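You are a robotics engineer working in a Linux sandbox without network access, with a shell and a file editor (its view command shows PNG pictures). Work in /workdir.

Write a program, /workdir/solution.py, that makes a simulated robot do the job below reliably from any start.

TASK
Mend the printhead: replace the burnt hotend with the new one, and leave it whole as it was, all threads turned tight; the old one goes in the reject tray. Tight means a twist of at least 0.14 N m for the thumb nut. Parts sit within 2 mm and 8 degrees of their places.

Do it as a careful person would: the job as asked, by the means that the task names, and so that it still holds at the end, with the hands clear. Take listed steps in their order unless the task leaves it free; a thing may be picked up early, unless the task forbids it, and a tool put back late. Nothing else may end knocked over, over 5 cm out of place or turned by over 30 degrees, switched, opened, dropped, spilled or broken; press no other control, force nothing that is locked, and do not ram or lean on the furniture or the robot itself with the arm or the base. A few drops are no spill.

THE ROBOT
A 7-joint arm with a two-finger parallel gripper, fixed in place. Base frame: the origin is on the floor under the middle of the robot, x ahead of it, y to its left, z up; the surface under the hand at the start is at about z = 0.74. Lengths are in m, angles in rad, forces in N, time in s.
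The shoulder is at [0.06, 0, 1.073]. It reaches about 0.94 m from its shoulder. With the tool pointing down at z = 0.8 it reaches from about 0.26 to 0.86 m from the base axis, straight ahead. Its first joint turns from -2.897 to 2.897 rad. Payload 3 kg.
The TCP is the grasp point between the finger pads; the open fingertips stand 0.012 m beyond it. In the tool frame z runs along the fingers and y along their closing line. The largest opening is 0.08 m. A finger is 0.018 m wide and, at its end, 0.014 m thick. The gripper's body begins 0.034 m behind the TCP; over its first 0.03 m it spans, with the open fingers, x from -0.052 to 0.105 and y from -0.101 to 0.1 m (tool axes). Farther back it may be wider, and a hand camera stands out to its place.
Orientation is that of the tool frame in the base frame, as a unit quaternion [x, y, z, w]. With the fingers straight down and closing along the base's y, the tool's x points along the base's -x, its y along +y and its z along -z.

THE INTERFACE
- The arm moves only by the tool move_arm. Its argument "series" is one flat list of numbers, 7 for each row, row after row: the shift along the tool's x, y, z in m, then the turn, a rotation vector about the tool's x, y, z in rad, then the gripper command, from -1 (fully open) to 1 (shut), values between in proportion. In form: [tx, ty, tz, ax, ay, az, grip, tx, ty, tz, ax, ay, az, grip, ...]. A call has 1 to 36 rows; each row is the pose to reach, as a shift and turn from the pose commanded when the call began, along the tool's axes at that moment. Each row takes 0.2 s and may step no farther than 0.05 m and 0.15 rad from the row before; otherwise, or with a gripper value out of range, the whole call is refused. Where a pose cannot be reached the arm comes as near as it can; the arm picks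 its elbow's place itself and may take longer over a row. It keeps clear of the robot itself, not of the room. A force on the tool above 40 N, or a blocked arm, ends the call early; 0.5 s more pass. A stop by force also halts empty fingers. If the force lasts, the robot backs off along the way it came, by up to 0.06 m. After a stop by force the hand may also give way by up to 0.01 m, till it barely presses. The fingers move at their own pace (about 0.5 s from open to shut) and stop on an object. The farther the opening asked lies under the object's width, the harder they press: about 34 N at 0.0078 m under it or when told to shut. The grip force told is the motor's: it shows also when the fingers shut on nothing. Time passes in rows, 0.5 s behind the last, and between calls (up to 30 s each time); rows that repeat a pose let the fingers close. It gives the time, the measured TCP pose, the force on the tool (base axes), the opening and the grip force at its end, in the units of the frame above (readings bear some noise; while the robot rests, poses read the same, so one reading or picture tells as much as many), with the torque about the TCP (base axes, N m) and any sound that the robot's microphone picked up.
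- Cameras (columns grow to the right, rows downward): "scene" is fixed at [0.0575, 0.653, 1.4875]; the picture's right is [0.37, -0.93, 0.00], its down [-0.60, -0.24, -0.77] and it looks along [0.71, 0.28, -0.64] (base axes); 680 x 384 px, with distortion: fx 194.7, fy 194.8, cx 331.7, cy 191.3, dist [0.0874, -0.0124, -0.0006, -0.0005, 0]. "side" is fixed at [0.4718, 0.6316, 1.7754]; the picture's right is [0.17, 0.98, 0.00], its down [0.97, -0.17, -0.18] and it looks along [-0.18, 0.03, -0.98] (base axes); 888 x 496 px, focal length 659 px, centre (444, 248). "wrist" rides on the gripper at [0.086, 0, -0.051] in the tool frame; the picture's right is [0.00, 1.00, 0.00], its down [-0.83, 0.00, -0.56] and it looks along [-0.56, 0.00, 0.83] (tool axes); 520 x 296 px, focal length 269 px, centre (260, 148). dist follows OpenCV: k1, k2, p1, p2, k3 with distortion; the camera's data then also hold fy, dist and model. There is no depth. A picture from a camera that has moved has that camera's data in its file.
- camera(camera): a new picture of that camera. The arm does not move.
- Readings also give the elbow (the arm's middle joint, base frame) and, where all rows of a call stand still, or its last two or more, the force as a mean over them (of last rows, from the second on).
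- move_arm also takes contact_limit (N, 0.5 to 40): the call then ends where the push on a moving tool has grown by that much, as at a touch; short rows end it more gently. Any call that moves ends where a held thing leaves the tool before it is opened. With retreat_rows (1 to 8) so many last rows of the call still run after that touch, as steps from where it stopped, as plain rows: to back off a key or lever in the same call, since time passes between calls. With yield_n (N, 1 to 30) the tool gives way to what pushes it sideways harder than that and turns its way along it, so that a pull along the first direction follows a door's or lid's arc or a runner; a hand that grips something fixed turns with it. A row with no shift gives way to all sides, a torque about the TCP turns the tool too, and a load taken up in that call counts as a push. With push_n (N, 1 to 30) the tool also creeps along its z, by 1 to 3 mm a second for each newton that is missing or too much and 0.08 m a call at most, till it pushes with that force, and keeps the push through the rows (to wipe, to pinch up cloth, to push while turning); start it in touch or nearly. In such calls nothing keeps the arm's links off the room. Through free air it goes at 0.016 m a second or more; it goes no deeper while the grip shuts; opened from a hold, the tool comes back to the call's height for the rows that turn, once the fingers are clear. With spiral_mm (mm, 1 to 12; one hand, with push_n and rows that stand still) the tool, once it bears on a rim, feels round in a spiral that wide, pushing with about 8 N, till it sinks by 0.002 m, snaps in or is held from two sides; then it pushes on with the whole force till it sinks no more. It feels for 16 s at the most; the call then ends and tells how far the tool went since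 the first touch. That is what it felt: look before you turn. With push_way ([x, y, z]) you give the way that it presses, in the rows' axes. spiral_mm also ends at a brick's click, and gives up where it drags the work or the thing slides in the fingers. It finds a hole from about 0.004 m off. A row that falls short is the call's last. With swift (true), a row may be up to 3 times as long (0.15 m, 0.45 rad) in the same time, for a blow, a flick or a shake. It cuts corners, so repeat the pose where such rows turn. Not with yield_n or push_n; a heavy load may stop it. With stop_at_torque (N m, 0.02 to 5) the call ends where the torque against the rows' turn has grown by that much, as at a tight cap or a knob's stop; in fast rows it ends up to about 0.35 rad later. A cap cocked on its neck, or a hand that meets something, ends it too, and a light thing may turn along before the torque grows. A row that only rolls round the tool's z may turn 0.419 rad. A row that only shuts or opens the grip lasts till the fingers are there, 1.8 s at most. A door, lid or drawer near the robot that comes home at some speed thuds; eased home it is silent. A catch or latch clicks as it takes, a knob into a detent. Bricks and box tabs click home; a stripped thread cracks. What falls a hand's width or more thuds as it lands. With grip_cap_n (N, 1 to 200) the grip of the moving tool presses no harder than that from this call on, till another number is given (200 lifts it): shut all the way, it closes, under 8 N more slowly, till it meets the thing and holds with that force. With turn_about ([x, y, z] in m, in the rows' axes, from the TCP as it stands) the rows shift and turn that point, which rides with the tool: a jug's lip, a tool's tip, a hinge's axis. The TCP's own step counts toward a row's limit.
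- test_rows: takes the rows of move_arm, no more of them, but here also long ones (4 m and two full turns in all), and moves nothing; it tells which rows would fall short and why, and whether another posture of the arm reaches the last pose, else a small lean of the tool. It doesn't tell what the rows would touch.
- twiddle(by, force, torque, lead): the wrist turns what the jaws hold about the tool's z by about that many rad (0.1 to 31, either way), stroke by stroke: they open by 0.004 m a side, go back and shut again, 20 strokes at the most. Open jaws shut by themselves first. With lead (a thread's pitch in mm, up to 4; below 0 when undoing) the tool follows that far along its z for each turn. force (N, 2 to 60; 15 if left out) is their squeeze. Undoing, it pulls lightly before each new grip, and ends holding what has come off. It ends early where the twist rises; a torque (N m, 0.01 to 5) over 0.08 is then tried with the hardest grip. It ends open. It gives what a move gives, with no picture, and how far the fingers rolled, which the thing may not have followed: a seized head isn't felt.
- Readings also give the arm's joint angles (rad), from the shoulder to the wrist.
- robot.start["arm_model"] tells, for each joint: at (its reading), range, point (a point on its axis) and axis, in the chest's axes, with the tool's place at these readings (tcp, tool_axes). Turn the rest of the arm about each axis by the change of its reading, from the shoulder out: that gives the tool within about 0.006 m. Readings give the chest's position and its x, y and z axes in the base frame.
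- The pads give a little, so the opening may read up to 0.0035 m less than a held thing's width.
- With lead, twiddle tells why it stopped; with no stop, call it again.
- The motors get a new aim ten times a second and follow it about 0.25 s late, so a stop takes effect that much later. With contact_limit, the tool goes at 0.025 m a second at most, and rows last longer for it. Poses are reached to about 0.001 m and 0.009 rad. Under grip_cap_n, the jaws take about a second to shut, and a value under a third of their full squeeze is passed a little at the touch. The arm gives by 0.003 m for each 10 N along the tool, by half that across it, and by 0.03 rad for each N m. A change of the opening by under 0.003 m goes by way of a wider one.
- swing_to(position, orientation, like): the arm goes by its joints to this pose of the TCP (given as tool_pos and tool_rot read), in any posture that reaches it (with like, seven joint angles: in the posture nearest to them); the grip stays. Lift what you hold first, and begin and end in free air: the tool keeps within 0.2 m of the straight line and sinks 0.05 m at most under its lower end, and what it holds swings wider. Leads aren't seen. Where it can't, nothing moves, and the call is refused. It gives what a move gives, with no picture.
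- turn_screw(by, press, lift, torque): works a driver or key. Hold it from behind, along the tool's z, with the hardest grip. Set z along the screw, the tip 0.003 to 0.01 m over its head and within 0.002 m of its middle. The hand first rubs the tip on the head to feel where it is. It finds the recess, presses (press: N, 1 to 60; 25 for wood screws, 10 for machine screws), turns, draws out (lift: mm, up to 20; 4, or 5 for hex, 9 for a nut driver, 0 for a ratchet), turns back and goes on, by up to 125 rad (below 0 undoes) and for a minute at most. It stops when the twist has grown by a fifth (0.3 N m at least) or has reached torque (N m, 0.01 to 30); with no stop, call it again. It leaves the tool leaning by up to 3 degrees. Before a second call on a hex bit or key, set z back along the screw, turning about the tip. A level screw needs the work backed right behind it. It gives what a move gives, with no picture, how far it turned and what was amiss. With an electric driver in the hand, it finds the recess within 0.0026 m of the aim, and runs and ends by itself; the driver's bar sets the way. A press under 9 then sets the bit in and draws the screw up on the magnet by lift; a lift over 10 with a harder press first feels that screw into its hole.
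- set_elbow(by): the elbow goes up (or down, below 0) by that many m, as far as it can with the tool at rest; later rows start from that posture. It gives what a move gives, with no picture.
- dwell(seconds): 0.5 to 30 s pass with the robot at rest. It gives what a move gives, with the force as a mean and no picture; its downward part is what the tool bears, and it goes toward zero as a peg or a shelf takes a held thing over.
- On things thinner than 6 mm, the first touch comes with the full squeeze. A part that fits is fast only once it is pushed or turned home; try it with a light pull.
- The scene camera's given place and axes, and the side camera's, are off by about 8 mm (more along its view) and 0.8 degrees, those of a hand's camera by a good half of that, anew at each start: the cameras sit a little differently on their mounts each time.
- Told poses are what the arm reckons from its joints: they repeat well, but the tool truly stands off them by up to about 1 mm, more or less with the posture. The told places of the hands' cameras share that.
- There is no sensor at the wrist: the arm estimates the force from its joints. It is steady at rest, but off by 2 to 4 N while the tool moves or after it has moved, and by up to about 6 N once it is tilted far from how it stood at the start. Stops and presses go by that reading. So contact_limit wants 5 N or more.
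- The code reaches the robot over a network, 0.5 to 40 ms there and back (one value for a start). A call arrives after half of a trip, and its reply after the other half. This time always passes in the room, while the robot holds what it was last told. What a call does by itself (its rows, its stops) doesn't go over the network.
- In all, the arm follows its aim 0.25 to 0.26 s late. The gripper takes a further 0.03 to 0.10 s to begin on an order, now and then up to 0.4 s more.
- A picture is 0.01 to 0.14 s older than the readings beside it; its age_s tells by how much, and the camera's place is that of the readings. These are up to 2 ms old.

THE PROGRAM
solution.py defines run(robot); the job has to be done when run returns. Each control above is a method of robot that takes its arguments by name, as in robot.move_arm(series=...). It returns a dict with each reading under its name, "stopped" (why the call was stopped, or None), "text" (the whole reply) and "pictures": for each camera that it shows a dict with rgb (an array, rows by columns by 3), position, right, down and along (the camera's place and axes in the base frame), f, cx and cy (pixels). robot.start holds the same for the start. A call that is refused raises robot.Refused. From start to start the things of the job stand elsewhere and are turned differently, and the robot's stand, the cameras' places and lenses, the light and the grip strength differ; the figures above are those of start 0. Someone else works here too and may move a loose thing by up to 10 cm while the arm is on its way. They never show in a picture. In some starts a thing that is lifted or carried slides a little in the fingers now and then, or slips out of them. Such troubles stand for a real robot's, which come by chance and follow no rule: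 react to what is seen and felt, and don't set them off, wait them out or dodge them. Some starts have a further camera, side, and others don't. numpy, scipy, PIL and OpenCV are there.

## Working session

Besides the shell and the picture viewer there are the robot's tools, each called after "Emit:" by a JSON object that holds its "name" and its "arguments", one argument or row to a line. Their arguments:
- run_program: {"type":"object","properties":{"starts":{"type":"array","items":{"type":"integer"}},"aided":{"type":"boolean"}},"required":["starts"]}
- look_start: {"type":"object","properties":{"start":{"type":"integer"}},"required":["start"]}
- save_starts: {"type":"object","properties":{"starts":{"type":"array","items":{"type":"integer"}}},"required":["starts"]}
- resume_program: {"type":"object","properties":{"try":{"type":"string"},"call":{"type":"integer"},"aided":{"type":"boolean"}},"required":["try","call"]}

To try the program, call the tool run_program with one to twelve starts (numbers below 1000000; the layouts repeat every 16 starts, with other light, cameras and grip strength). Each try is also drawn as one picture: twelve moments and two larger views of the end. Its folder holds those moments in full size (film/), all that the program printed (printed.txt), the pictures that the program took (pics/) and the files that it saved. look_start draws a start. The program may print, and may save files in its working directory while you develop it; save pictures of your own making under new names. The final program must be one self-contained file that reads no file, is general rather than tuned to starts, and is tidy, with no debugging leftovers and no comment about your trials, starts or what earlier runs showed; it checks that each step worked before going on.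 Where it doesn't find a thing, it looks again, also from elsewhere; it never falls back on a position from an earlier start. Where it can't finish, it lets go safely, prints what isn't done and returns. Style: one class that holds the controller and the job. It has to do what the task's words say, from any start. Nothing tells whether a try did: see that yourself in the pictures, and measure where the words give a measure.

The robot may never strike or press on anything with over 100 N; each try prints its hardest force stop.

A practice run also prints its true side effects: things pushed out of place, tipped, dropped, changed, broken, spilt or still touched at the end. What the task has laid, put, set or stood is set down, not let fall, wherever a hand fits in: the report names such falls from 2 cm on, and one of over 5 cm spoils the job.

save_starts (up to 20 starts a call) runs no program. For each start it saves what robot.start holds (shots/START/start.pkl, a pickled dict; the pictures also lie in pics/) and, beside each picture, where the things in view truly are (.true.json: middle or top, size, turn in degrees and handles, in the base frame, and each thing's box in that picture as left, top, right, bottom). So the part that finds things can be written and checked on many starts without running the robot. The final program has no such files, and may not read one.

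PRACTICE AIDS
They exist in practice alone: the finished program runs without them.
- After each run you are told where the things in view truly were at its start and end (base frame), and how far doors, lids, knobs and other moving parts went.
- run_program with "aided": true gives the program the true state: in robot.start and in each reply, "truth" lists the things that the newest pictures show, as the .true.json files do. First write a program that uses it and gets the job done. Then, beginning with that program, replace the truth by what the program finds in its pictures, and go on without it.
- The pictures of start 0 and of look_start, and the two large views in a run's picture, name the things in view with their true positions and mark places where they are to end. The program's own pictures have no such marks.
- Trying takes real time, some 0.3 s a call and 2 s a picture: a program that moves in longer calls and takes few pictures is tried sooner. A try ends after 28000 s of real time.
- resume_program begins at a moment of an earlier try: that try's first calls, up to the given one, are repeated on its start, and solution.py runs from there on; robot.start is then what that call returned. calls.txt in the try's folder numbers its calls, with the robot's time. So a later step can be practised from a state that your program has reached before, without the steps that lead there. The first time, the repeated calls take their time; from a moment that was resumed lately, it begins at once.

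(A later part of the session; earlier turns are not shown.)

```bash
cd /workdir && cat src/b_plan.py
```

```text
# ---------------------------------------------------------------- the arm and the hand

BENCH = 0.74
SHOULDER = np.array([0.06, 0.0, 1.073])
LONGEST = 0.715
WRIST_ROLL = (-3.35, 1.8)
TIP = 12.7 * MM
WIDEST = 0.08
DOWN = pose(turn=(0, np.pi, 0))
HALF_TURN = pose(turn=(0, 0, np.pi))
CAMERA = np.array([0.086, 0.0, -0.05])
SIGHT = np.array([-0.56, 0.0, 0.83])


def grid(*spans):
    return np.stack(np.meshgrid(*spans), -1).reshape(-1, len(spans))


def ring(radius, z):
    return [(radius * np.cos(a), radius * np.sin(a), z) for a in np.arange(0, 2 * np.pi, 0.2)]


HAND = MM * np.concatenate(
    [grid(np.linspace(-33, 33, 9), np.linspace(-103, 103, 25), [-34]),
     grid([-33, 33], np.linspace(-103, 103, 9), [-65, -100]), grid([-52], [-30, 0, 30], [-45, -100]),
     grid(np.linspace(40, 106, 9), np.linspace(-18, 18, 5), [-34]), grid([106], [-18, 18], [-75]),
     ring(90, -130), ring(90, -210)])


def finger_points(width, opening):
    """Points on the fingers' lower faces, over their whole way from the opening to the width."""
    across = np.linspace(-9 * MM, 9 * MM, 7)
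    ends = grid(across, np.linspace(width / 2, opening / 2 + 14 * MM, 8), [TIP])
    backs = grid(across, [opening / 2 + 14 * MM], np.linspace(-0.034, TIP, 9))
    backs[:, 1] += 0.4 * (TIP - backs[:, 2])
    finger = np.r_[ends, backs]
    return np.r_[finger, finger * [1, -1, 1]]


def tool_pose(state):
    """The pose for a state: position, yaw about the vertical, and tilt about the tool's x and y."""
    return pose(state[:3], (0, 0, state[3])) @ DOWN @ pose(turn=(state[4], state[5], 0))


def path_through(tools):
    """Closely spaced poses on the way through these."""
    states = [tool_state(tool) for tool in tools]
    return [tool_pose(state) for start, end in zip(states, states[1:]) for state in np.linspace(
        start, end, int(np.linalg.norm(end[:3] - start[:3]) / 0.01 + np.linalg.norm(end[3:] - start[3:]) / 0.1) + 2)]


def wrist_of(tool):
    return tool[:3, 3] - 0.207 * tool[:3, 2] - SHOULDER


def bearing_of(tool):
    wrist = wrist_of(tool)
    return np.arctan2(wrist[1], wrist[0])


def wrist_roll(tool):
    middle = np.mean(WRIST_ROLL)
    return middle + (bearing_of(tool) - heading(tool @ DOWN) - middle + np.pi) % (2 * np.pi) - np.pi


def tool_state(tool):
    yaw = bearing_of(tool) - wrist_roll(tool)
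    tilt = cv2.Rodrigues((DOWN @ pose(turn=(0, 0, -yaw)) @ tool)[:3, :3].copy())[0].ravel()
    return np.r_[tool[:3, 3], yaw, tilt[:2]]


def stretch_of(tool):
    """How far the arm has to stretch from its shoulder to its wrist."""
    wrist = wrist_of(tool)
    along = wrist @ tool[:3, 2]
    return np.hypot(along, np.linalg.norm(wrist - along * tool[:3, 2]) - 0.088)


def reachable(tool, limit=LONGEST):
    return (stretch_of(tool) < limit and np.hypot(*wrist_of(tool)[:2]) > 0.3
            and WRIST_ROLL[0] < wrist_roll(tool) < WRIST_ROLL[1])


def drawn_in(tool):
    """The pose moved towards the robot, to where the hand can take any turn."""
    outward = (tool[:3, 3] - SHOULDER) * [1, 1, 0]
    return shifted(tool, -unit(outward) * max(0.0, np.linalg.norm(outward) - 0.6))


def lean_of(tool):
    return np.arccos(np.clip(-tool[2, 2], -1, 1))


def count_near(tool, others, within):
    return sum(distance(tool, other) < within and angle_between(tool, other) < 0.25 for other in others)


def backed(tool, length):
    return tool @ pose((0, 0, -length))


def raised(tool, height):
    return shifted(tool, (0, 0, height))


# ---------------------------------------------------------------- the height map, in the head's frame

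MAP_X = np.arange(-450, 450) * MM
MAP_Y = np.arange(-400, 350) * MM


def map_cells(points):
    columns = np.clip(np.round((points[..., 0] - MAP_X[0]) / MM).astype(int), 0, len(MAP_X) - 1)
    rows = np.clip(np.round((points[..., 1] - MAP_Y[0]) / MM).astype(int), 0, len(MAP_Y) - 1)
    return rows, columns


def disc(radius):
    return cv2.getStructuringElement(cv2.MORPH_ELLIPSE, (2 * radius + 1,) * 2)


def chart_bench(views, head, things):
    """Heights of all but the known things: none on bare wood, a slope for the leaflet, a step elsewhere."""
    points = apply(head, grid(MAP_X, MAP_Y, [0.0])).reshape(len(MAP_Y), len(MAP_X), 3)
    bare = np.zeros(points.shape[:2], bool)
    paper = np.zeros_like(bare)
    for view in views:
        known, covered = silhouettes(view, things, 4), silhouettes(view, view.fingers, 5)
        wood = cv2.morphologyEx(((view.labels == WOOD) | known).astype(np.uint8), cv2.MORPH_CLOSE, disc(1))
        sheet = cv2.morphologyEx(((view.labels == STEEL) & ~known & ~covered).astype(np.uint8),
                                 cv2.MORPH_OPEN, disc(3))
        pixels = project(view, points).astype(np.float32)
        bare |= cv2.remap(cv2.erode(wood * ~covered, disc(1)), pixels, None, cv2.INTER_NEAREST) > 0
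        paper |= cv2.remap(sheet, pixels, None, cv2.INTER_NEAREST) > 0
    behind = np.maximum.accumulate(paper & (MAP_Y > 0.03)[:, None], axis=0).astype(np.uint8)
    behind = cv2.morphologyEx(behind, cv2.MORPH_CLOSE, np.ones((1, 121), np.uint8))
    return np.maximum(~bare * 0.028, np.minimum(2 * MM * behind.cumsum(0), 0.28)).astype(np.float32)


def add_things(bench, head, things):
    heights = np.zeros_like(bench)
    solids = [apply(inverse(head) @ placed, solid.corners) for model, placed in things for solid in model.solids]
    for corners in sorted(solids, key=lambda corners: corners[:, 2].max()):
        hull = cv2.convexHull(np.stack(map_cells(corners)[::-1], 1).astype(np.int32))
        cv2.fillConvexPoly(heights, hull, float(corners[:, 2].max()))
    heights = np.maximum(heights, bench)
    return Record(back=inverse(head), exact=heights, tight=cv2.dilate(heights, disc(1)),
                  snug=cv2.dilate(heights, disc(3)), wide=cv2.dilate(heights, disc(5)))


def gap(ground, heights, tool, points):
    """The least height of the tool's points above one of the ground's maps."""
    local = apply(ground.back @ tool, points)
    return (local[:, 2] - heights[map_cells(local)]).min()


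# ---------------------------------------------------------------- the parts and the ways to hold them

THREAD_PITCH = 0.8 * MM
THREAD_LENGTH = 4.9 * MM
TIGHT = 0.26


def turns(axis, count, whole=2 * np.pi):
    return [pose(turn=np.eye(3)[axis] * whole * k / count) for k in range(count)]


def pinch(centre, axis, width, depths, flat=True, cost=0.0):
    """A way to grip, in mm: where, the closing line, and how far beyond that point the fingertips may go."""
    return Record(centre=np.multiply(centre, MM), axis=np.asarray(axis, float), width=width * MM,
                  depths=np.multiply(depths, MM), flat=flat, cost=cost)


def round_pinches(centre, axis, width, depths, cost=0.0):
    return [pinch(centre, turn[:3, 0], width, depths, False, cost) for turn in turns(axis, 24, np.pi)]


def make_part(name, model, colour, seat, grip, width, squeeze, entry, pinches, lies, topples, twins,
              across=np.pi / 2, short=0.0, shallower=0.0, spins=1, rolls=False):
    """A part of the head, in mm.

    grip is where the fingertips go on it, and across the hand's yaw there; in the head they stay
    shallower by so much. It meets its guides entry above its seat, and is let go short above it.
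    lies are the ways that it may lie, topples the leans in degrees beyond which it falls on its side
    and on its top, and twins the turns that leave its shape the same.
    """
    tool = pose(np.multiply(grip, MM) + [0, 0, TIP], (0, 0, across)) @ DOWN
    return Record(name=name, model=model, colour=colour, seat=pose(np.multiply(seat, MM)), grip=tool,
                  width=width * MM, squeeze=squeeze, entry=entry * MM, short=short * MM,
                  shallower=shallower * MM, pinches=pinches, lies=lies, topples=np.multiply(topples, DEG),
                  twins=twins, spins=turns(2, spins), rolls=rolls, placed=None, seated=False, sure=False)


def make_parts():
    x, y, z = np.eye(3)
    holds = round_pinches((0, 0, 23), 2, 21.4, (8, 6, 4.5)) + round_pinches((0, 0, 19), 2, 21.4, (4.5,), 1)
    holds.append(pinch((0, 0, 14.25), z, 28.5, (4, 1), cost=1))
    nuts = [make_part(name, NUT, BLACK, (*stud, 46.4), (0, 0, 16.8), 21.4, 20, 10.6, holds,
                      [np.eye(4), pose(turn=77 * DEG * x), pose(turn=np.pi * x)], (16, 118), turns(2, 12),
                      short=THREAD_LENGTH / MM, spins=12)
            for name, stud in zip(("front thumb nut", "rear thumb nut"), STUDS)]
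    cowl = make_part("cowl", COWL, TEAL, (0, 0, 42), (0, 0, 5.3), 52.8, 20, 15,
                     [pinch((0, offset, 9.5), x, 52.8, (4, 0), cost=abs(offset) / 10) for offset in (0, 5, -5)],
                     turns(0, 2), (55, 95), turns(2, 2))
    fan = make_part("fan", FAN, BLACK, (0, -7, 47.3), (0, 0, 2.5), 39.6, 18, 6.7,
                    [pinch(5 * z + offset * np.cross(axis, z), axis, 39.6, (2.5, 0, -3), cost=abs(offset) / 30)
                     for axis in (x, y) for offset in (0, 14, -14)] + [pinch((0, 0, 5), z, 10, (2.5, 0))],
                    turns(0, 4), (65, 101), turns(2, 4))
    clamp = make_part("clamp", CLAMP, ORANGE, (0, 21, 37), (2.5, 0, 8), 11.8, 18, 10.4,
                      [pinch((0, 0, 6.5), x, 43.8, (3, 0, -3))]
                      + [pinch((offset, 0, 6.5), axis, width, (3, 0, -3), cost=abs(offset) / 30)
                         for offset in (2.5, 15, -15) for axis, width in ((y, 11.8), (z, 13))],
                      turns(0, 4), (30, 125), turns(2, 2), across=0.0, short=2.8, shallower=2.4)
    holds = [pinch((0, -0.9, 0), y, 62.2, (5, 2.5, -4.3), cost=0.6)]
    holds += [pinch((0, offset, 0), axis, width, (3, 0), cost=cost)
              for offset, cost in ((-21.5, 0.4), (-26.5, 0.8)) for axis, width in ((x, 20), (z, 15.6))]
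    for offset, width in ((-5, 22), (3, 22), (10, 22), (16, 22), (23.5, 16)):
        holds += round_pinches((0, offset, 0), 1, width, (4, 2.5), abs(offset + 5) / 30)
    burnt, new = (make_part(name, model, colour, (0, 0, 36), (0, -5, -3.2), 22, 32, 6, holds,
                            turns(1, 6, np.pi), (30, 180), turns(1, 2), rolls=True)
                  for name, model, colour in (("burnt hotend", BURNT_HOTEND, BLACK), ("new hotend", NEW_HOTEND, RED)))
    return nuts, cowl, fan, clamp, burnt, new


def rests_of(model, lies, floors, count=24):
    """The model in each of its lies, at several yaws, with its lowest point on each floor."""
    turned = [spin @ lie for lie in lies for spin in turns(2, count)]
    return [raised(rest, floor - apply(rest, model.corners)[:, 2].min()) for floor in floors for rest in turned]


def usual_grasps(part, placed):
    """The grips in which the part, standing at that pose, can go into the head or come out of it."""
    lift = part.shallower if part.seated else 0.0
    grips = [(pose(turn=(0, roll * DEG, 0)) @ spin @ raised(part.grip, lift) @ flip, abs(roll) / 20)
             for roll in (0, 6, -6, 12, -12)[:5 if part.rolls else 1]
             for spin in part.spins for flip in (np.eye(4), HALF_TURN)]
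    return [Record(tool=placed @ grip, in_hand=inverse(grip), width=part.width,
                   opening=opening_for(part.width), cost=cost, usual=True) for grip, cost in grips]


def other_grasps(part):
    """Any grips on the part where it lies, the most promising first; it is taken to turn square to the pads."""
    ways = []
    for hold in part.pinches:
        axis = part.placed[:3, :3] @ hold.axis
        lines = [axis] if abs(axis[2]) < 0.27 else []
        if hold.flat and 0.05 < abs(axis[2]) < 0.5:
            lines.append(unit(axis * [1, 1, 0]))
        skews = (0, 6, -6, 12, -12) if hold.width > 0.03 else (0, 12, -12, 24, -24)
        ways += [(hold.cost + 0.5 * rank + 3 * abs(line[2]) + 0.02 * abs(pitch) + 0.04 * abs(skew) + 0.1 * abs(slide)
                  + (6 - play) / 6, hold, axis, line, skew * DEG, sign, pitch * DEG, slide * MM, depth, play * MM)
                 for line, skew, sign, pitch, slide, (rank, depth), play in product(
                     lines, skews, SIDES, (-20, -10, 0, 12, 24, 32, 40, 47), (0, 4, -4) if hold.flat else (0,),
                     enumerate(hold.depths), (5.5, 3))]
    for cost, hold, axis, line, skew, sign, pitch, slide, depth, play in sorted(ways, key=lambda way: way[0]):
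        centre, line = apply(part.placed, hold.centre), apply(pose(turn=(0, 0, skew)), line)
        tool, along = pose(centre), unit(line * line[2] - [0, 0, 1])
        tool[:3, :3] = np.c_[np.cross(sign * line, along), sign * line, along]
        tool = tool @ pose(turn=(0, pitch, 0))
        tool = tool @ pose((slide, 0, depth - TIP + hold.width / 2 * abs(axis @ tool[:3, 2])))
        if abs(slide) + hold.width / 2 * abs(axis @ tool[:3, 0]) > 9 * MM or not reachable(tool):
            continue
        x, y, z = apply(inverse(tool) @ part.placed, part.model.points).T
        between = y[(np.abs(x) < 10.5 * MM) & (z < TIP)]
        if len(between) and np.ptp(between) + 2 * play < WIDEST:
            tool = tool @ pose((0, (between.min() + between.max()) / 2, 0))
            squared = pose(centre, np.cross(axis, line)) @ pose(-centre) @ part.placed
            yield Record(tool=tool, in_hand=inverse(tool) @ squared, width=min(hold.width, np.ptp(between)),
                         opening=np.ptp(between) + 2 * play, cost=cost, usual=False)


TILTS = grid(np.arange(-15, 16, 5), np.arange(-40, 56, 5)) * DEG
UPWARDS = np.array([tool_pose([0, 0, 0, 0, *tilt])[2, :3] for tilt in TILTS])


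def stance_costs(part, grasp):
    """For each tilt of the hand, how badly it suits to set the part down upright; endless where it can't."""
    bottom = (apply(grasp.in_hand, part.model.corners) @ UPWARDS.T).min(0)
    fingers = (finger_points(grasp.width, grasp.width + 0.01) @ UPWARDS.T).min(0)
    clear = (fingers > bottom + 1.5 * MM) & ((HAND @ UPWARDS.T).min(0) > bottom + 5 * MM)
    upright = np.max([UPWARDS @ (grasp.in_hand @ twin)[:3, 2] for twin in part.twins], axis=0)
    leans = np.arccos(np.clip(upright, -1, 1))
    return np.where(clear, 6 * (leans + np.searchsorted(part.topples, leans)) + np.linalg.norm(TILTS, axis=1), np.inf)


def opening_for(width):
    return min(width + 0.011, WIDEST)
```

```bash
cd /workdir && sed -n 1,420p src/c_job.py
```

```text
# ---------------------------------------------------------------- the controller and the job

class PrintheadRepair:
    """Drives the robot through the repair. A step that goes wrong raises RuntimeError."""

    def __init__(self, robot):
        self.robot = robot
        self.reading = robot.start
        self.state = tool_state(self.measured())
        self.jaws = WIDEST
        self.held = None
        self.grasp = None
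        self.failed_grasps = []
        self.unreached = []
        self.blocked_spots = []
        self.correction = np.eye(4)
        self.head = None
        self.bench = np.zeros((len(MAP_Y), len(MAP_X)), np.float32)
        self.nuts, self.cowl, self.fan, self.clamp, self.burnt, self.new = make_parts()
        self.parts = [*self.nuts, self.cowl, self.fan, self.clamp, self.burnt, self.new]
        self.tray = Record(name="reject tray", model=TRAY, colour=RED, placed=None)
        self.board = Record(name="hotend rest", model=BOARD, colour=WOOD, placed=None)

    # ---- the job

    def run(self):
        covers = [*self.nuts, self.cowl, self.fan, self.clamp]
        steps = [("survey the bench", self.survey)]
        steps += [(f"take off the {part.name}", self.take_off, part) for part in covers]
        steps += [("put the burnt hotend in the reject tray", self.discard, self.burnt)]
        steps += [(f"fit the {part.name}", self.fit, part) for part in [self.new, *covers[::-1]]]
        steps += [("check the reject tray", self.discard, self.burnt)]
        while steps and self.attempt(*steps[0]):
            steps.pop(0)
        left = [step[0] for step in steps]
        if not self.attempt("withdraw", self.withdraw):
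            left.append("withdraw")
        print("Not done: " + "; ".join(left) if left else "The printhead is mended.")

    def attempt(self, name, step, *parts):
        for _ in range(8):
            try:
                self.free_hand(parts)
                step(*parts)
                return True
            except Exception as trouble:
                print(f"Trying to {name}: {trouble}")
                self.sync()
        return False

    def free_hand(self, wanted):
        """Lets go, safely, of what a broken-off step left in the fingers, unless it is still wanted."""
        if self.held is None and self.jaws == 0 and self.reading["width"] > 3 * MM:
            self.open(opening_for(self.reading["width"]))
        if self.held is not None and not any(self.held is part for part in wanted):
            self.set_down(self.held, self.free_spots(self.held))

    def take_off(self, part):
        if self.held is None and not self.is_parked(part):
            self.pick(part)
        if self.held is not None:
            self.set_down(part, self.free_spots(part))
        if not self.is_parked(part):
            raise RuntimeError("it does not lie clear of the head and the tray")

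    def discard(self, part):
        if self.held is None:
            self.find_tray()
            if not part.seated and self.lies_in_tray(part):
                return
            self.pick(part)
        self.set_down(part, [(0.0, apply(self.tray.placed, (0, 0, 4 * MM)))], self.check_tray)
        if not self.lies_in_tray(part):
            raise RuntimeError("it is not seen in the tray")

    def fit(self, part):
        if not part.seated:
            self.fetch(part)
        if not part.seated:
            self.insert(part)
        if part.model is NUT:
            self.tighten(part)
        else:
            self.press_home(part)

    def withdraw(self):
        self.move(raised(self.tool(), max(0.0, BENCH + 0.22 - self.state[2])))

    # ---- moving

    def measured(self):
        return pose(self.reading["tool_pos"], Rotation.from_quat(self.reading["tool_rot"]).as_rotvec())

    def tool(self):
        return tool_pose(self.state)

    def sync(self):
        self.state = tool_state(self.measured())

    def send(self, states, **options):
        """Runs the states as rows, and tells whether a touch or a twist ended them."""
        while states:
            chunk, states = states[:36], states[36:]
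            steps = [inverse(self.tool()) @ tool_pose(state) for state in chunk]
            if any(angle_between(step, np.eye(4)) > 2.9 for step in steps):
                count = next(k for k, step in enumerate(steps) if angle_between(step, np.eye(4)) > 2.9)
                chunk, states, steps = chunk[:count], chunk[count:] + states, steps[:count]
            series = [float(value) for step in steps for value in (
                *step[:3, 3], *Rotation.from_matrix(step[:3, :3]).as_rotvec(), 1 - 2 * self.jaws / WIDEST)]
            self.reading = self.robot.move_arm(series=series, **options)
            stopped = self.reading["stopped"]
            if stopped and "row's line" in stopped:
                way = unit(chunk[-1][:3] - self.state[:3])
                self.state[:3] += way * (way @ (self.measured()[:3, 3] - self.state[:3]))
            else:
                self.state = tool_state(self.measured()) if stopped else chunk[-1].copy()
            self.check_hold()
            if "out of reach" in self.reading["text"]:
                self.unreached.append(tool_pose(chunk[-1]))
                raise RuntimeError("a pose is out of reach")
            if stopped and "row's line" not in stopped and "torque grew" not in stopped:
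                raise RuntimeError(stopped)
            if stopped:
                return True
        return False

    def check_hold(self):
        if self.held is not None and self.reading["stopped"] and "row's line" not in self.reading["stopped"]:
            self.reading = {**self.robot.dwell(seconds=1.0), "stopped": None}
        if self.held is not None and self.reading["width"] < self.grasp.gripped - 0.006:
            part, self.held = self.held, None
            part.placed = self.measured() @ self.grasp.in_hand
            part.sure = False
            raise RuntimeError(f"the {part.name} slipped out of the fingers")

    def move(self, *targets, step=0.04, **options):
        """Goes through the poses on straight lines, pausing for a row at each."""
        states, last = [], self.state
        for target in map(tool_state, targets):
            change = target - last
            count = int(np.ceil(max(np.linalg.norm(change[:3]) / step,
                                    (abs(change[3]) + np.linalg.norm(change[4:])) / 0.14, 1e-9)))
            states += [last + change * k / count for k in range(1, count + 1)] + [target]
            last = target
        return self.send(states, **options)

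    def feel(self, target, step=1.5 * MM):
        """Moves slowly towards the pose, and tells whether the tool touched something on the way."""
        return self.move(target, step=step, contact_limit=6.0)

    def roll(self, yaw):
        count = max(1, int(np.ceil(abs(yaw - self.state[3]) / 0.41)))
        self.send([np.r_[self.state[:3], value, 0, 0] for value in np.linspace(self.state[3], yaw, count + 1)[1:]])

    def aim(self, target, tolerance=0.3 * MM):
        """Comes down on the pose again, with the error taken out, until the arm reads close to it."""
        for _ in range(4):
            if distance(self.measured(), target) < tolerance and angle_between(self.measured(), target) < 0.006:
                break
            self.sync()
            self.move(backed(target, 4 * MM), target, step=2 * MM)
        self.state = tool_state(target)

    def open(self, width):
        self.held = None
        self.jaws = min(width, WIDEST)
        self.send([self.state.copy()], grip_cap_n=200)

    def shut(self, force):
        self.jaws = 0.0
        self.send([self.state.copy()], grip_cap_n=force)
        return self.reading["width"]

    def travel(self, target):
        """Goes to the pose, rising first as far as it takes to pass over everything on the way."""
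        self.sync()
        ground = self.ground()
        points = np.r_[HAND, finger_points(0.0, self.reading["width"])]
        if self.held is not None:
            points = np.r_[points, apply(self.grasp.in_hand, self.held.model.points[::3])]
        ways = [self.tool(), target]
        if max(map(stretch_of, path_through(ways))) > max(LONGEST, *map(stretch_of, ways)) + 1 * MM:
            ways[1:1] = map(drawn_in, ways)
        path, heights = path_through(ways), np.maximum(ground.wide, 0.025)
        needed = np.array([tool[2, 3] + 0.008 - gap(ground, heights, tool, points) for tool in path])
        if (needed > [tool[2, 3] for tool in path]).any():
            level = max(needed.max(), min(way[2, 3] for way in ways))
            ways = [ways[0], *[raised(way, max(0.0, level - way[2, 3])) for way in ways], target]
        self.move(*ways[1:], step=0.04 if self.held is None else 0.025)

    # ---- what is where

    def things(self, without=None):
        listed = [(thing.model, thing.placed) for thing in (*self.parts, self.tray, self.board)
                  if thing.placed is not None and thing is not without and thing is not self.held
                  and getattr(thing, "sure", True)]
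        return [(NEST, self.head), *listed]

    def ground(self, without=None):
        return add_things(self.bench, self.head, self.things(without))

    def assembly(self, parts=None):
        parts = [part for part in self.parts if part.seated] if parts is None else parts
        return build(NEST.solids + [moved(solid, part.seat) for part in parts for solid in part.model.solids], 2.0)

    def place_head(self, head):
        self.head = head
        for part in self.parts:
            if part.seated:
                part.placed = head @ part.seat

    def oddness(self, centre, radius=0.45):
        """Rates places for a search round the centre: the leaflet is out, and other things' places are unlikely."""
        def rate(point):
            height = self.bench[map_cells(apply(inverse(self.head), point))]
            return np.inf if height > 0.04 or np.linalg.norm((point - centre)[:2]) > radius else 7 * height
        return rate

    def picture(self):
        picture = self.robot.camera(camera="wrist")["pictures"]["wrist"]
        tool, half = self.measured(), self.reading["width"] / 2
        fingers = [(FINGER, tool @ flip @ pose((0, half, 0))) for flip in (np.eye(4), HALF_TURN)]
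        return make_view(picture, self.correction, fingers)

    def look(self, target, reach, yaw, pitch=0.0, unlike=None, without=None):
        """A picture of the point from that far, from the free side nearest to the yaw."""
        ground, things = self.ground(), self.things(without)
        points = np.r_[HAND, finger_points(0.0, WIDEST)]
        outward = unit((target - SHOULDER) * [1, 1, 0])
        options = []
        for change, lean, extra in product(np.arange(-12, 12) * 15 * DEG, (0, 12, 24, 36), (0, 0.05, 0.15, 0.3)):
            tool = pose(turn=np.cross(outward, (0, 0, 1)) * lean * DEG) @ tool_pose([0, 0, 0, yaw + change, 0, pitch])
            tool = shifted(tool, target - apply(tool, CAMERA + SIGHT * (reach + extra)))
            eye = apply(tool, CAMERA)
            cost = abs(change) + lean / 15 + extra * 20
            if unlike is not None:
                cost += 9 * max(0.0, unit(eye - target) @ unit(unlike.pose[:3, 3] - target) - 0.8)
            options.append((cost, tool, eye))
        around = target + grid(*[(-0.012, 0.012)] * 2, [0.004])
        best = (np.inf, None)
        for cost, tool, eye in sorted(options, key=lambda option: option[0]):
            if cost < best[0] and reachable(tool, 0.705) and gap(ground, ground.wide, tool, points) > 0.012:
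                cost += 3 * count_near(tool, self.unreached, 0.1)
                if without is not None:
                    cost += 3 * np.mean(np.any([hidden(*thing, around, eye) for thing in things], axis=0))
                best = min(best, (cost, tool), key=lambda option: option[0])
        if best[1] is None:
            raise RuntimeError("there is no room for a look")
        if self.held is None and self.jaws < 0.03:
            self.open(0.03)
        self.travel(best[1])
        return self.picture()

    def facing(self):
        """The yaw at which the camera looks at the head from its front."""
        return heading(self.head) + np.pi / 2

    def overviews(self):
        for x, y, reach, pitch in ((-0.13, -0.08, 0.40, 0.25), (0.13, -0.08, 0.40, 0.25),
                                   (0.14, 0.03, 0.36, 0.0), (-0.14, 0.03, 0.36, 0.0)):
            yield self.look(apply(self.head, (x, y, 0)), reach, self.facing(), pitch)

    def survey(self):
        for part in self.parts:
            part.seated = part.sure = part is not self.new
        first = self.find_head()
        views = [first, *self.overviews()]
        middle = apply(self.head, (0, 0, 0.045))
        close = [self.look(middle, 0.18, self.facing() + turn) for turn in (0.0, -1.3, 1.3, 2.6)]
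        self.calibrate([first, *close])
        self.touch_head()
        self.calibrate([first, *close])
        views = [corrected(view, self.correction) for view in views + close[:1]]
        floor = self.head[2, 3]
        for thing, rests in ((self.tray, rests_of(TRAY, turns(2, 18, np.pi), [floor], 1)),
                             (self.new, rests_of(NEW_HOTEND, [np.eye(4)], [floor + 2 * MM])),
                             (self.board, rests_of(BOARD, [np.eye(4)], [floor], 60))):
            found = [recognise(view, thing, rests, self.things(thing), self.oddness(middle, 0.4))
                     for view in views[1:5]]
            merit, placed = max(found, key=lambda result: result[0])
            thing.placed = placed if merit > 0.75 else None
        known = self.things() + ([] if self.new.placed is None else [(NEW_HOTEND, self.new.placed)])
        self.bench = chart_bench(views, self.head, known)
        self.locate(self.new)

    def find_head(self):
        """Looks where the fixed camera sees the cowl's colour, and then all along the bench."""
        scene = make_view(self.robot.camera(camera="scene")["pictures"]["scene"], np.eye(4))
        _, _, sizes, pixels = cv2.connectedComponentsWithStats((scene.labels == TEAL).astype(np.uint8))
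        hints = [at_height(scene, pixels[k], BENCH + 0.05) - SHOULDER for k in np.argsort(-sizes[1:, 4]) + 1]
        bearings = [np.arctan2(y, x) for x, y, _ in hints if 0.35 < np.hypot(x, y) < 0.9 and x > 0][:2]
        whole = Record(model=self.assembly(), colour=TEAL)
        for bearing in bearings + [value * DEG for value in (60, 30, 0, -30, -60)]:
            start = bearing_of(self.tool())
            sweep = np.linspace(start, bearing, int(abs(bearing - start) / 0.6) + 2)[1:]
            self.move(*[tool_pose([SHOULDER[0] + 0.55 * np.cos(a), 0.55 * np.sin(a), BENCH + 0.3, a, 0, 0])
                        for a in sweep])
            view = self.picture()
            merit, placed = recognise(view, whole, rests_of(whole.model, [np.eye(4)], [BENCH], 36))
            if merit > 1.15:
                ways = [placed, placed @ HALF_TURN @ pose((0, 1.5 * MM, 0))]
                placed, _ = best_fit(view, whole.model, ways, (5, 5, 5, 0.1, 0.1, 4), play=3)
                self.place_head(pose((*placed[:2, 3], BENCH), (0, 0, heading(placed))))
                return view
        raise RuntimeError("the printhead is not in sight")

    def calibrate(self, views):
        """Fits the camera's place on the hand, and the head's place on the bench, to views from several sides."""
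        model = self.assembly()
        views = [corrected(view, self.correction) for view in views]
        starts = [raised(self.head, height) for height in (-0.009, 0.0, 0.009)]
        seen = [best_fit(view, model, starts, (3, 3, 4, 0.5, 0.5, 2), play=24)[0] for view in views]
        corners = grid((-0.05, 0.05), (-0.05, 0.05), (0, 0.07))

        def scene(step):
            head = nudged(self.head, (*step[6:8], 0, 0, 0, step[8]))
            return [(corrected(view, nudged(self.correction, step[:6])), model, head, ()) for view in views]

        def misses(step):
            errors = [project(moved_view, apply(head, corners)) - project(view, apply(placed, corners))
                      for (moved_view, _, head, _), view, placed in zip(scene(step), views, seen)]
            return np.r_[np.ravel(errors), step / (5, 5, 8, 0.5, 0.5, 0.5, 10, 10, 5)]

        rough = least_squares(misses, np.zeros(9), loss="soft_l1").x
        fine, support = adjust(lambda step: scene(rough + step), (2, 2, 2, 0.3, 0.3, 0.3, 2, 2, 1), (3, 2, 1.5))
        if support < 0.5:
            raise RuntimeError("the views of the printhead do not agree")
        head = scene(rough + fine)[0][2]
        self.correction = nudged(self.correction, (rough + fine)[:6])
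        self.place_head(head)

    def touch_top(self, part, clearance):
        """Presses lightly on the part with the shut fingers; returns how much higher it is than expected."""
        top = part.model.corners[:, 2].max()
        tool = self.plan_grasp(part).tool.copy()
        tool[2, 3] = part.placed[2, 3] + top + TIP
        self.travel(raised(tool, clearance + 0.01))
        self.open(0.0)
        self.move(raised(tool, clearance))
        touched = self.feel(raised(tool, -clearance))
        excess = self.measured()[2, 3] - tool[2, 3] if touched else -np.inf
        self.move(raised(self.tool(), clearance + 0.005), step=0.01)
        return excess

    def touch_head(self):
        excess = self.touch_top(self.cowl, 0.015)
        if not np.isfinite(excess):
            raise RuntimeError("the cowl was not felt")
        self.place_head(raised(self.head, excess))

    def check_tray(self, view):
        others = self.things(self.tray)
        placed, _ = best_fit(view, TRAY, [self.tray.placed], (2, 2, 0.3, 0.1, 0.1, 2), others, 3)
        inside = silhouettes(view, [(TRAY, placed)]) & ~silhouettes(view, [*others, *view.fingers], 3)
        if inside.sum() < 500 or np.mean(view.labels[inside] == RED) < 0.88:
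            self.find_tray()
            raise RuntimeError("the tray has been moved")

    def find_tray(self):
        rests = rests_of(TRAY, turns(2, 18, np.pi), [self.head[2, 3]], 1)
        for view in self.views_for(self.tray, (0.3, 0.4)):
            merit, placed = recognise(view, self.tray, rests, self.things(self.tray), self.oddness(self.head[:3, 3]))
            if merit > 1.0:
                self.tray.placed = placed
                return
        raise RuntimeError("the reject tray is not in sight")

    def lies_in_tray(self, part):
        if not self.is_seen(part):
            self.locate(part)
        x, y, z = apply(inverse(self.tray.placed) @ part.placed, part.model.middle)
        return abs(x) < 0.05 and abs(y) < 0.033 and z < 0.021

    def views_for(self, thing, reaches):
        """Pictures of where the thing was last, and then of the whole bench."""
        if thing.placed is not None:
            target = apply(thing.placed, thing.model.middle)
            target[2] = min(target[2], self.head[2, 3] + 0.03)
            for reach in reaches:
                yield self.look(target, reach, self.facing(), without=thing)
        yield from self.overviews()
        for x, y in ((-0.3, 0.0), (-0.25, -0.2), (0.0, -0.25), (0.25, -0.2), (0.3, 0.0)):
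            yield self.look(apply(self.head, (x, y, 0)), 0.4, self.facing())

    def is_parked(self, part):
        if not part.sure:
            self.locate(part)
        return distance(part.placed, self.head) > 0.09 and (
            self.tray.placed is None or distance(part.placed, self.tray.placed) > 0.06)

    def locate(self, part):
        """Searches for the part, and measures its pose from two sides."""
        part.sure = False
        before = self.head if part.placed is None else part.placed
        others, floor = self.things(part), self.head[2, 3]
        for count, view in enumerate(self.views_for(part, (0.2, 0.34))):
            if count == 0 and part.placed is not None:
                cells = map_cells(apply(inverse(self.head), before[:3, 3]) + grid(*[(-0.03, 0, 0.03)] * 2, [0]))
                floors = np.arange(0, self.ground(part).wide[cells].max().clip(0, 0.06) + 0.005, 0.015) + floor
                near = np.r_[before[:2, 3], min(before[2, 3], floors[-1])]
                rests = rests_of(part.model, part.lies, floors)
                placed = recognise_near(view, part, rests, others, self.oddness(near, 0.16), near)
            else:
                rests = rests_of(part.model, part.lies, [floor])
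                _, placed = recognise(view, part, rests, others, self.oddness(before[:3, 3]))
            if placed is not None:
                placed = self.measure(part, placed, others)
                if placed is not None:
                    twins = [placed @ twin for twin in part.twins]
                    part.placed = min(twins, key=lambda twin: angle_between(twin, before) - 9 * twin[2, 2])
                    part.sure = True
                    self.note_seat(part)
                    return
        raise RuntimeError(f"the {part.name} is not in sight")

    def note_seat(self, part):
        seat = self.head @ part.seat
        *aside, above = (part.placed - seat)[:3, 3]
```

```bash
cd /workdir && sed -n 420,812p src/c_job.py
```

```text
        *aside, above = (part.placed - seat)[:3, 3]
        part.seated = np.hypot(*aside) < 1.5 * MM and above < part.short + 1.5 * MM and part.placed[2, 2] > 0.995
        if part.seated:
            part.placed = seat

    def review(self, known):
        """Makes sure of the other loose parts, since one of them may have been moved into the way."""
        for part in self.parts:
            if part is not known and not part.seated and not (part.sure and self.is_seen(part)):
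                self.locate(part)

    def is_seen(self, part):
        return self.confirm(part, self.look(part.placed[:3, 3], 0.2, self.state[3], without=part))

    def measure(self, part, placed, others):
        """The part's pose from two close views, which also tell the places of the tray and the rest beside it."""
        model, views, sightings = part.model, [], []
        middle = apply(placed, model.middle)
        rests = rests_of(model, part.lies, [apply(placed, model.corners)[:, 2].min()])
        for _ in range(2):
            views.append(self.look(middle, 0.16, self.state[3], unlike=views[0] if views else None, without=part))
            sightings.append(recognise_near(views[-1], part, rests, others, self.oddness(middle, 0.06), middle))
            if sightings[-1] is None:
                return None
        middle = crossing(views, [apply(seen, model.middle) for seen in sightings])
        starts = [shifted(seen @ lie, middle - apply(seen @ lie, model.middle))
                  for seen, lie in product(sightings, part.lies)]
        fits = [refine(views, model, start, (3, 3, 3, 10, 10, 10), others, (6, 4, 3, 2, 1.5)) for start in starts]
        poses, supports = zip(*fits)
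        merits = supports - np.mean([blotchiness(view, model, poses) for view in views], axis=0)
        placed, support = fits[np.argmax(merits)]
        if support < 0.45:
            return None
        for thing in (self.tray, self.board):
            if thing.placed is not None and distance(thing.placed, placed) < 0.12:
                seen, support = refine(views, thing.model, thing.placed, (2, 2, 0.1, 0.02, 0.02, 1), [(model, placed)])
                thing.placed = seen if support > 0.3 else thing.placed
        return placed

    def confirm(self, part, view):
        """Whether the view shows the part about where it should be; if so, its pose is brought up to date."""
        others = self.things(part)
        placed, support = best_fit(view, part.model, [part.placed], (2, 2, 0.2, 0.5, 0.5, 3), others)
        part.sure = support > 0.62 or (support > 0.45 and agreement(view, part, placed, others) > 0.25)
        if part.sure:
            part.placed = steadied(view, part.model, placed, part.placed, np.array([0, 0, 1.0]))
        return part.sure

    def inspect(self, part):
        """Measures how the part sits in the fingers, and returns the picture."""
        view, tool = self.picture(), self.measured()
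        pads, before = tool @ pose((0, 0, 9 * MM)), tool @ self.grasp.in_hand
        doubt = (1.5, 0.3, 1.5, 5 if part.rolls else 0.3, 4, 0.3) if self.grasp.usual else (2, 2, 2, 5, 5, 5)
        placed, support = refine([view], part.model, before, doubt, axes=pads)
        if support < 0.65:
            slides = [nudged(pads, (x, 0, z, 0, turn, 0)) @ inverse(pads) @ before
                      for x, z, turn in product((-4, 0, 4), (0, 4), (-24, -12, 0, 12, 24))]
            slid_to, better = max((refine([view], part.model, start, doubt, axes=pads) for start in slides),
                                  key=lambda fit: fit[1])
            if better > support + 0.1:
                placed, support = slid_to, better
        if support > 0.4:
            self.grasp.in_hand = inverse(tool) @ steadied(view, part.model, placed, before)
        view.fingers.append((part.model, tool @ self.grasp.in_hand))
        return view

    # ---- picking up and setting down

    def choose(self, options, ground, in_head=False, surcharge=lambda option: 0.0):
        """Of options that come in order of cost, the best whose tool pose is in reach and has room."""
        best = (np.inf, None)
        for option in options:
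            tool, cost = option.tool, option.cost
            if cost >= best[0]:
                break
            if lean_of(tool) > 56 * DEG or not reachable(tool, LONGEST + 0.01 * in_head):
                continue
            way = [backed(tool, length) for length in (0, 0.015, 0.04, 0.08)]
            room = min(gap(ground, ground.wide, stage, HAND) for stage in way)
            if not in_head:
                fingers = finger_points(option.width, option.opening)
                if room < 1.5 * MM or any(gap(ground, ground.tight, stage, fingers) < 0.7 * MM for stage in way):
                    continue
                cost += (gap(ground, ground.snug, tool, fingers) < 2 * MM) + (gap(ground, ground.wide, tool, fingers) < 0) / 2
            cost += 100 * max(0.0, 0.01 - room) + 80 * max(0.0, stretch_of(tool) - 0.7) + 0.05 * abs(wrist_roll(tool))
            cost += 1.5 * count_near(tool, self.failed_grasps, 0.006) + 3 * count_near(tool, self.unreached, 0.1)
            if cost < best[0]:
                best = min(best, (cost + surcharge(option), option), key=lambda choice: choice[0])
        return best[1]

    def suited_grasp(self, part, placed, ground):
        """The best grip on the part at that pose with which the hand also reaches its seat, if there is one."""
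        seats = [self.head @ part.seat @ spin for spin in part.spins]
        return self.choose([grasp for grasp in usual_grasps(part, placed) if lean_of(grasp.tool) < 14 * DEG and any(
            reachable(seat @ inverse(grasp.in_hand), LONGEST + 0.005) for seat in seats)], ground)

    def plan_grasp(self, part):
        """A grip that suits the head if there is one, or else one that lets the part be set down better."""
        ground = self.ground(part)
        if part.seated:
            return self.choose(usual_grasps(part, part.placed), ground, in_head=True)
        grasp = self.suited_grasp(part, part.placed, ground)
        if grasp is None or sum(distance(grasp.tool, failed) < 0.006 for failed in self.failed_grasps) > 1:
            grasp = self.choose(other_grasps(part), ground,
                                surcharge=lambda other: stance_costs(part, other).min() / 2) or grasp
        return grasp

    def make_room(self, part):
        """Moves the nearest loose part that can be gripped out of the way."""
        loose = [other for other in self.parts if other is not part and other.sure and not other.seated]
        for other in sorted(loose, key=lambda other: distance(other.placed, part.placed)):
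            if distance(other.placed, part.placed) < 0.12 and self.plan_grasp(other) is not None:
                self.blocked_spots.append(other.placed)
                self.pick(other)
                self.set_down(other, self.free_spots(other))
                return
        part.sure = False

    def fetch(self, part):
        """Gets the part into a grip that suits the head, setting it down upright in between if need be."""
        for _ in range(5):
            if self.held is None:
                if not part.sure:
                    self.locate(part)
                if part.seated:
                    return
                self.pick(part)
            if self.grasp.usual:
                return
            self.set_down(part, self.free_spots(part))
        raise RuntimeError(f"the {part.name} does not come to lie upright")

    def pick(self, part):
        grasp = self.plan_grasp(part)
        if grasp is None:
            self.make_room(part)
            raise RuntimeError(f"the fingers had no room at the {part.name}")
        if part.seated and part.model is NUT:
            self.unscrew(part, grasp)
        else:
            self.take_hold(part, grasp)
        if self.move(raised(self.tool(), part.entry + 4 * MM), step=3 * MM, contact_limit=20.0):
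            raise RuntimeError(f"the {part.name} is caught")
        part.seated = False
        self.inspect(part)

    def take_hold(self, part, grasp):
        self.travel(backed(grasp.tool, 0.03 if part.seated else 0.08))
        self.open(grasp.opening)
        if not part.seated:
            before = part.placed
            if not self.confirm(part, self.picture()):
                raise RuntimeError(f"the {part.name} is not where it was")
            if part.model is NUT:
                part.placed = shifted(before, part.placed[:3, 3] - before[:3, 3])
            grasp.tool = part.placed @ inverse(before) @ grasp.tool
            self.move(backed(grasp.tool, 0.03))
        self.failed_grasps.append(grasp.tool)
        self.sync()
        if not self.reach_in(grasp.tool):
            self.back_out(part)
            self.review(part)
            raise RuntimeError("the fingers met something on the way in")
        self.shut(7)
        grasp.gripped = self.shut(part.squeeze)
        if abs(grasp.gripped + 1 * MM - grasp.width) > (3 * MM if grasp.usual else 0.2 * grasp.width + 3 * MM):
            part.seated = part.seated and grasp.gripped > 3 * MM
            self.open(grasp.opening)
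            self.back_out(part)
            raise RuntimeError(f"the fingers missed the {part.name}")
        self.failed_grasps.pop()
        error = apply(inverse(grasp.tool), self.measured()[:3, 3])
        grasp.in_hand = shifted(grasp.in_hand, -error * [1, 0, 1])
        self.held, self.grasp = part, grasp

    def reach_in(self, tool):
        """Feels its way to the pose, and tells whether it got there."""
        if self.feel(backed(tool, 6 * MM), 2.5 * MM):
            return False
        self.aim(backed(tool, 6 * MM), 0.5 * MM)
        return not self.feel(tool) or distance(self.measured(), tool) < 1.5 * MM

    def back_out(self, part):
        part.sure = part.seated
        self.move(backed(self.tool(), 0.04), step=0.01)

    def free_spots(self, part):
        """Places on the bare bench with room for the part, each with its cost."""
        ground = self.ground(part)
        room = cv2.distanceTransform((ground.exact < 0.5 * MM).astype(np.uint8), cv2.DIST_L2, 5) * MM
        spots = grid(np.arange(-0.27, 0.28, 0.015), np.arange(-0.28, 0.0, 0.015), [0.0])
        radius = np.linalg.norm((part.model.corners - part.model.middle)[:, :2], axis=1).max()
        spare = room[map_cells(spots)] - max(radius + 0.012, 0.035)
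        places = apply(self.head, spots)
        costs = 8 * np.hypot(1.3 * spots[:, 0], spots[:, 1]) + 50 * np.maximum(0.0, 0.015 - spare)
        if part is not self.new and self.new.sure and not self.new.seated:
            costs += 30 * np.maximum(0.0, radius + 0.08 - np.linalg.norm(places - self.new.placed[:3, 3], axis=1))
        for blocked in self.blocked_spots:
            costs += 5 * (np.linalg.norm(places - blocked[:3, 3], axis=1) < radius + 0.05)
        return [(costs[k], places[k]) for k in np.argsort(costs) if spare[k] > 0][:120]

    def plan_placing(self, part, spots):
        """Where to set the part down; one that is held in a makeshift grip needs room for the next."""
        grasp, ground, options = self.grasp, self.ground(part), []
        costs = stance_costs(part, grasp)
        for k, turn in product(np.argsort(costs)[:3], np.arange(12) * 30 * DEG):
            tool = tool_pose([0, 0, 0, self.facing() + turn, *TILTS[k]])
            placed = max((tool @ grasp.in_hand @ twin for twin in part.twins), key=lambda twin: twin[2, 2].round(3))
            foot = np.r_[apply(placed, part.model.middle)[:2], apply(placed, part.model.corners)[:, 2].min()]
            twist = min(angle_between(placed @ spin, self.head) for spin in part.spins)
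            ahead = max(0.0, tool[:3, 2] @ self.head[:3, 1] - 0.5)
            options += [Record(tool=shifted(tool, spot - foot), width=grasp.width, opening=opening_for(grasp.width),
                               cost=costs[k] + cost + 0.2 * twist + 4 * ahead, spot=spot, placed=placed)
                        for cost, spot in spots]

        def hindrance(option):
            up = option.placed[:3, 2]
            if grasp.usual:
                return 0
            if up[2] > np.cos(part.topples[0]):
                upright = rests_of(part.model, [pose(option.spot, (0, 0, heading(option.placed)))], [option.spot[2]], 1)
                return 4 * (self.suited_grasp(part, upright[0], ground) is None)
            yaw = np.arctan2(-up[1], -up[0])
            grips = [tool_pose([*option.spot + slip * up * [1, 1, 0] + (0, 0, 0.014), yaw + turn, 0, -20 * DEG])
                     for slip, turn in product((-0.02, 0.03), (-0.25, 0.25))]
            return sum(not reachable(grip) or gap(ground, ground.wide, grip, HAND) < 2 * MM for grip in grips)

        option = self.choose(sorted(options, key=lambda option: option.cost), ground, surcharge=hindrance)
        if option is None:
            raise RuntimeError(f"there is no room to set down the {part.name}")
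        return option.tool

    def set_down(self, part, spots, check=None):
        tool = self.plan_placing(part, spots)
        placed = tool @ self.grasp.in_hand
        self.travel(raised(tool, 0.034))
        view = self.inspect(part)
        if check is not None:
            check(view)
        lowest = [apply(matrix, part.model.corners)[:, 2].min() for matrix in (placed, tool @ self.grasp.in_hand)]
        tool = raised(tool, lowest[0] - lowest[1])
        if self.feel(raised(tool, 8 * MM), 2.5 * MM):
            self.blocked_spots.append(placed)
            self.move(raised(tool, 0.04), step=0.01)
            raise RuntimeError(f"something is in the way under the {part.name}")
        self.feel(raised(tool, -6 * MM))
        self.release(part)
        part.sure = self.grasp.usual and self.confirm(part, self.picture())

    def release(self, part):
        part.placed = self.measured() @ self.grasp.in_hand
        self.move(raised(self.tool(), 0.2 * MM))
        self.open(opening_for(self.grasp.width))
        self.move(backed(self.tool(), 0.025), step=0.008)

    # ---- building up

    def insert(self, part):
        """Lowers the part onto its guides, and tries a little to each side while it does not go on."""
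        seats = [self.head @ part.seat @ spin for spin in part.spins]
        options = [Record(tool=seat @ inverse(self.grasp.in_hand), seat=seat, cost=0.0) for seat in seats]
        seat = self.choose(options, self.ground(part), in_head=True).seat
        hover = part.entry + 3 * MM
        self.travel(raised(seat @ inverse(self.grasp.in_hand), hover + 4 * MM))
        for x, y in ((0, 0), (0, 0.7), (0, -0.7), (0.7, 0), (-0.7, 0), (0, 1.4), (0, -1.4), (1.3, 0), (-1.3, 0)):
            view = self.inspect(part)
            head, _ = refine([view], self.assembly(), self.head, (0.4, 0.4, 0.01, 0.01, 0.01, 0.1), reaches=(3, 2, 1.5))
            tool = head @ pose((x * MM, y * MM, 0)) @ inverse(self.head) @ seat @ inverse(self.grasp.in_hand)
            self.aim(raised(tool, hover))
            self.feel(raised(tool, part.short - (0 if part.shallower else 2 * MM)))
            if self.measured()[2, 3] - tool[2, 3] < part.short + 2.8 * MM:
                self.release(part)
                part.seated, part.placed = True, self.head @ part.seat
                return
            self.move(raised(self.tool(), hover + tool[2, 3] - self.measured()[2, 3]), step=3 * MM)
        self.grasp.usual = False
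        raise RuntimeError(f"the {part.name} does not go into its place")

    def press_home(self, part):
        excess = self.touch_top(part, 6 * MM)
        seat = part.placed
        seen = self.confirm(part, self.look(apply(seat, part.model.middle), 0.15, self.facing()))
        if not -2 * MM < excess < 1 * MM or not seen or distance(part.placed, seat) > 1.5 * MM:
            part.seated = part.sure = False
            raise RuntimeError(f"the {part.name} does not sit in its place")
        part.placed = seat

    # ---- the thumb nuts

    def stroke_range(self, tool):
        """The longest range of yaws through which the hand can turn about this pose."""
        ground = self.ground()
        yaws = bearing_of(tool) - np.linspace(WRIST_ROLL[1] - 0.15, WRIST_ROLL[0] + 0.15, 41)
        free = [gap(ground, ground.wide, tool_pose([*tool[:3, 3], yaw, 0, 0]), HAND) > 2 * MM for yaw in yaws]
        runs, _ = ndimage.label(free)
        if not runs.any():
            raise RuntimeError("the hand has no room to turn")
        longest = yaws[runs == np.bincount(runs[runs > 0]).argmax()]
        return longest[0], longest[-1]

    def straddle(self, nut, rise, yaw):
        """Puts the open fingers round the nut, which stands so much above its seat."""
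        tool = tool_pose([*(self.head @ nut.seat @ nut.grip)[:3, 3] + (0, 0, rise), yaw, 0, 0])
        self.travel(raised(tool, 0.025))
        self.open(opening_for(nut.width) + 2 * MM)
        self.sync()
        if self.feel(raised(tool, 2 * MM), 2.5 * MM):
            self.back_out(nut)
            raise RuntimeError("the fingers met something on the way in")
        self.aim(tool, 0.4 * MM)

    def stroke(self, nut, yaw, force):
        """Grips the nut and turns it to the yaw; returns by how much that raises it."""
        if abs(self.shut(force) + 1 * MM - nut.width) > 3 * MM:
            self.open(opening_for(nut.width))
            nut.seated = False
            self.back_out(nut)
            raise RuntimeError(f"the {nut.name} is not between the fingers")
        rise = (yaw - self.state[3]) * THREAD_PITCH / (2 * np.pi)
        self.roll(yaw)
        return rise

    def wind_back(self, nut, yaw, rise):
        self.open(opening_for(nut.width) + 2 * MM)
        self.move(raised(self.tool(), rise))
        self.roll(yaw)

    def nut_rise(self, nut):
        """How far the nut is seen above its seat."""
        seat = self.head @ nut.seat
        view = self.look(apply(seat, (0, 0, 0.02)), 0.13, self.facing(), without=nut)
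        covers = [(part.model, part.placed) for part in self.parts if part.seated]
        head, _ = refine([view], NEST, self.head, (0.4, 0.4, 0.01, 0.01, 0.01, 0.1), covers, (3, 2, 1.5))
        fits = [refine([view], NUT, raised(head @ nut.seat, rise * MM), (0.2, 0.2, 2, 0.1, 0.1, 0.1),
                       self.things(nut), (3, 2, 1.5)) for rise in range(0, 11, 2)]
        placed, support = max(fits, key=lambda fit: fit[1])
        if support < 0.4:
            nut.seated = nut.sure = False
            raise RuntimeError(f"the {nut.name} is not seen on its stud")
        nut.placed = raised(seat, placed[2, 3] - seat[2, 3])
        return placed[2, 3] - seat[2, 3]

    def unscrew(self, nut, grasp):
        """Turns the nut stroke by stroke until a light pull finds it free, and keeps hold of it."""
        rise = max(0.0, self.nut_rise(nut))
        first, last = self.stroke_range(grasp.tool)
        self.straddle(nut, rise, first)
        for count in range(int(70 / (last - first)) + 1):
            gain = self.stroke(nut, last, 200 if count == 0 else nut.squeeze)
            gain = min(gain, max(0.0, THREAD_LENGTH - rise))
            rise += gain
            if rise >= THREAD_LENGTH - 0.01 * MM:
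                tool = self.tool()
                if not self.feel(raised(tool, 5 * MM)):
                    grasp.gripped = self.reading["width"]
                    grasp.in_hand = shifted(grasp.in_hand, (0, 0, -gain))
                    self.held, self.grasp = nut, grasp
                    return
                self.move(tool, step=2 * MM)
            self.wind_back(nut, first, gain)
        self.back_out(nut)
        raise RuntimeError(f"the {nut.name} does not come off")

    def resists(self, nut):
        """Whether the nut stops a slow turn with the hardest grip, long enough to pass over one of its flutes."""
        self.shut(200)
        stopped = self.send([self.state - (0, 0, 0, 0.05 * k, 0, 0) for k in range(1, 13)], stop_at_torque=TIGHT)
        self.open(opening_for(nut.width) + 2 * MM)
        return stopped

    def tighten(self, nut):
        """Runs the nut down with a light grip until it twice resists the full twist, and sees that it is down."""
        first, last = self.stroke_range(self.head @ nut.seat @ nut.grip)
        rise = np.clip(self.nut_rise(nut) + 1 * MM, 0.0, THREAD_LENGTH)
        self.straddle(nut, rise, last)
        tight = False
        for _ in range(int(70 / (last - first)) + 1):
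            gain = self.stroke(nut, first, 16)
            self.wind_back(nut, last, max(gain, -max(rise, 0.0)))
            rise += gain
            tight = rise < -0.5 * MM and self.resists(nut) and self.resists(nut)
            if tight:
                break
        self.move(raised(self.tool(), 0.025), step=0.008)
        if self.nut_rise(nut) > 1.2 * MM:
            self.pick(nut)
            raise RuntimeError(f"the {nut.name} did not run down its thread")
        if not tight:
            raise RuntimeError(f"the {nut.name} was not felt to be tight")


def run(robot):
    PrintheadRepair(robot).run()
```

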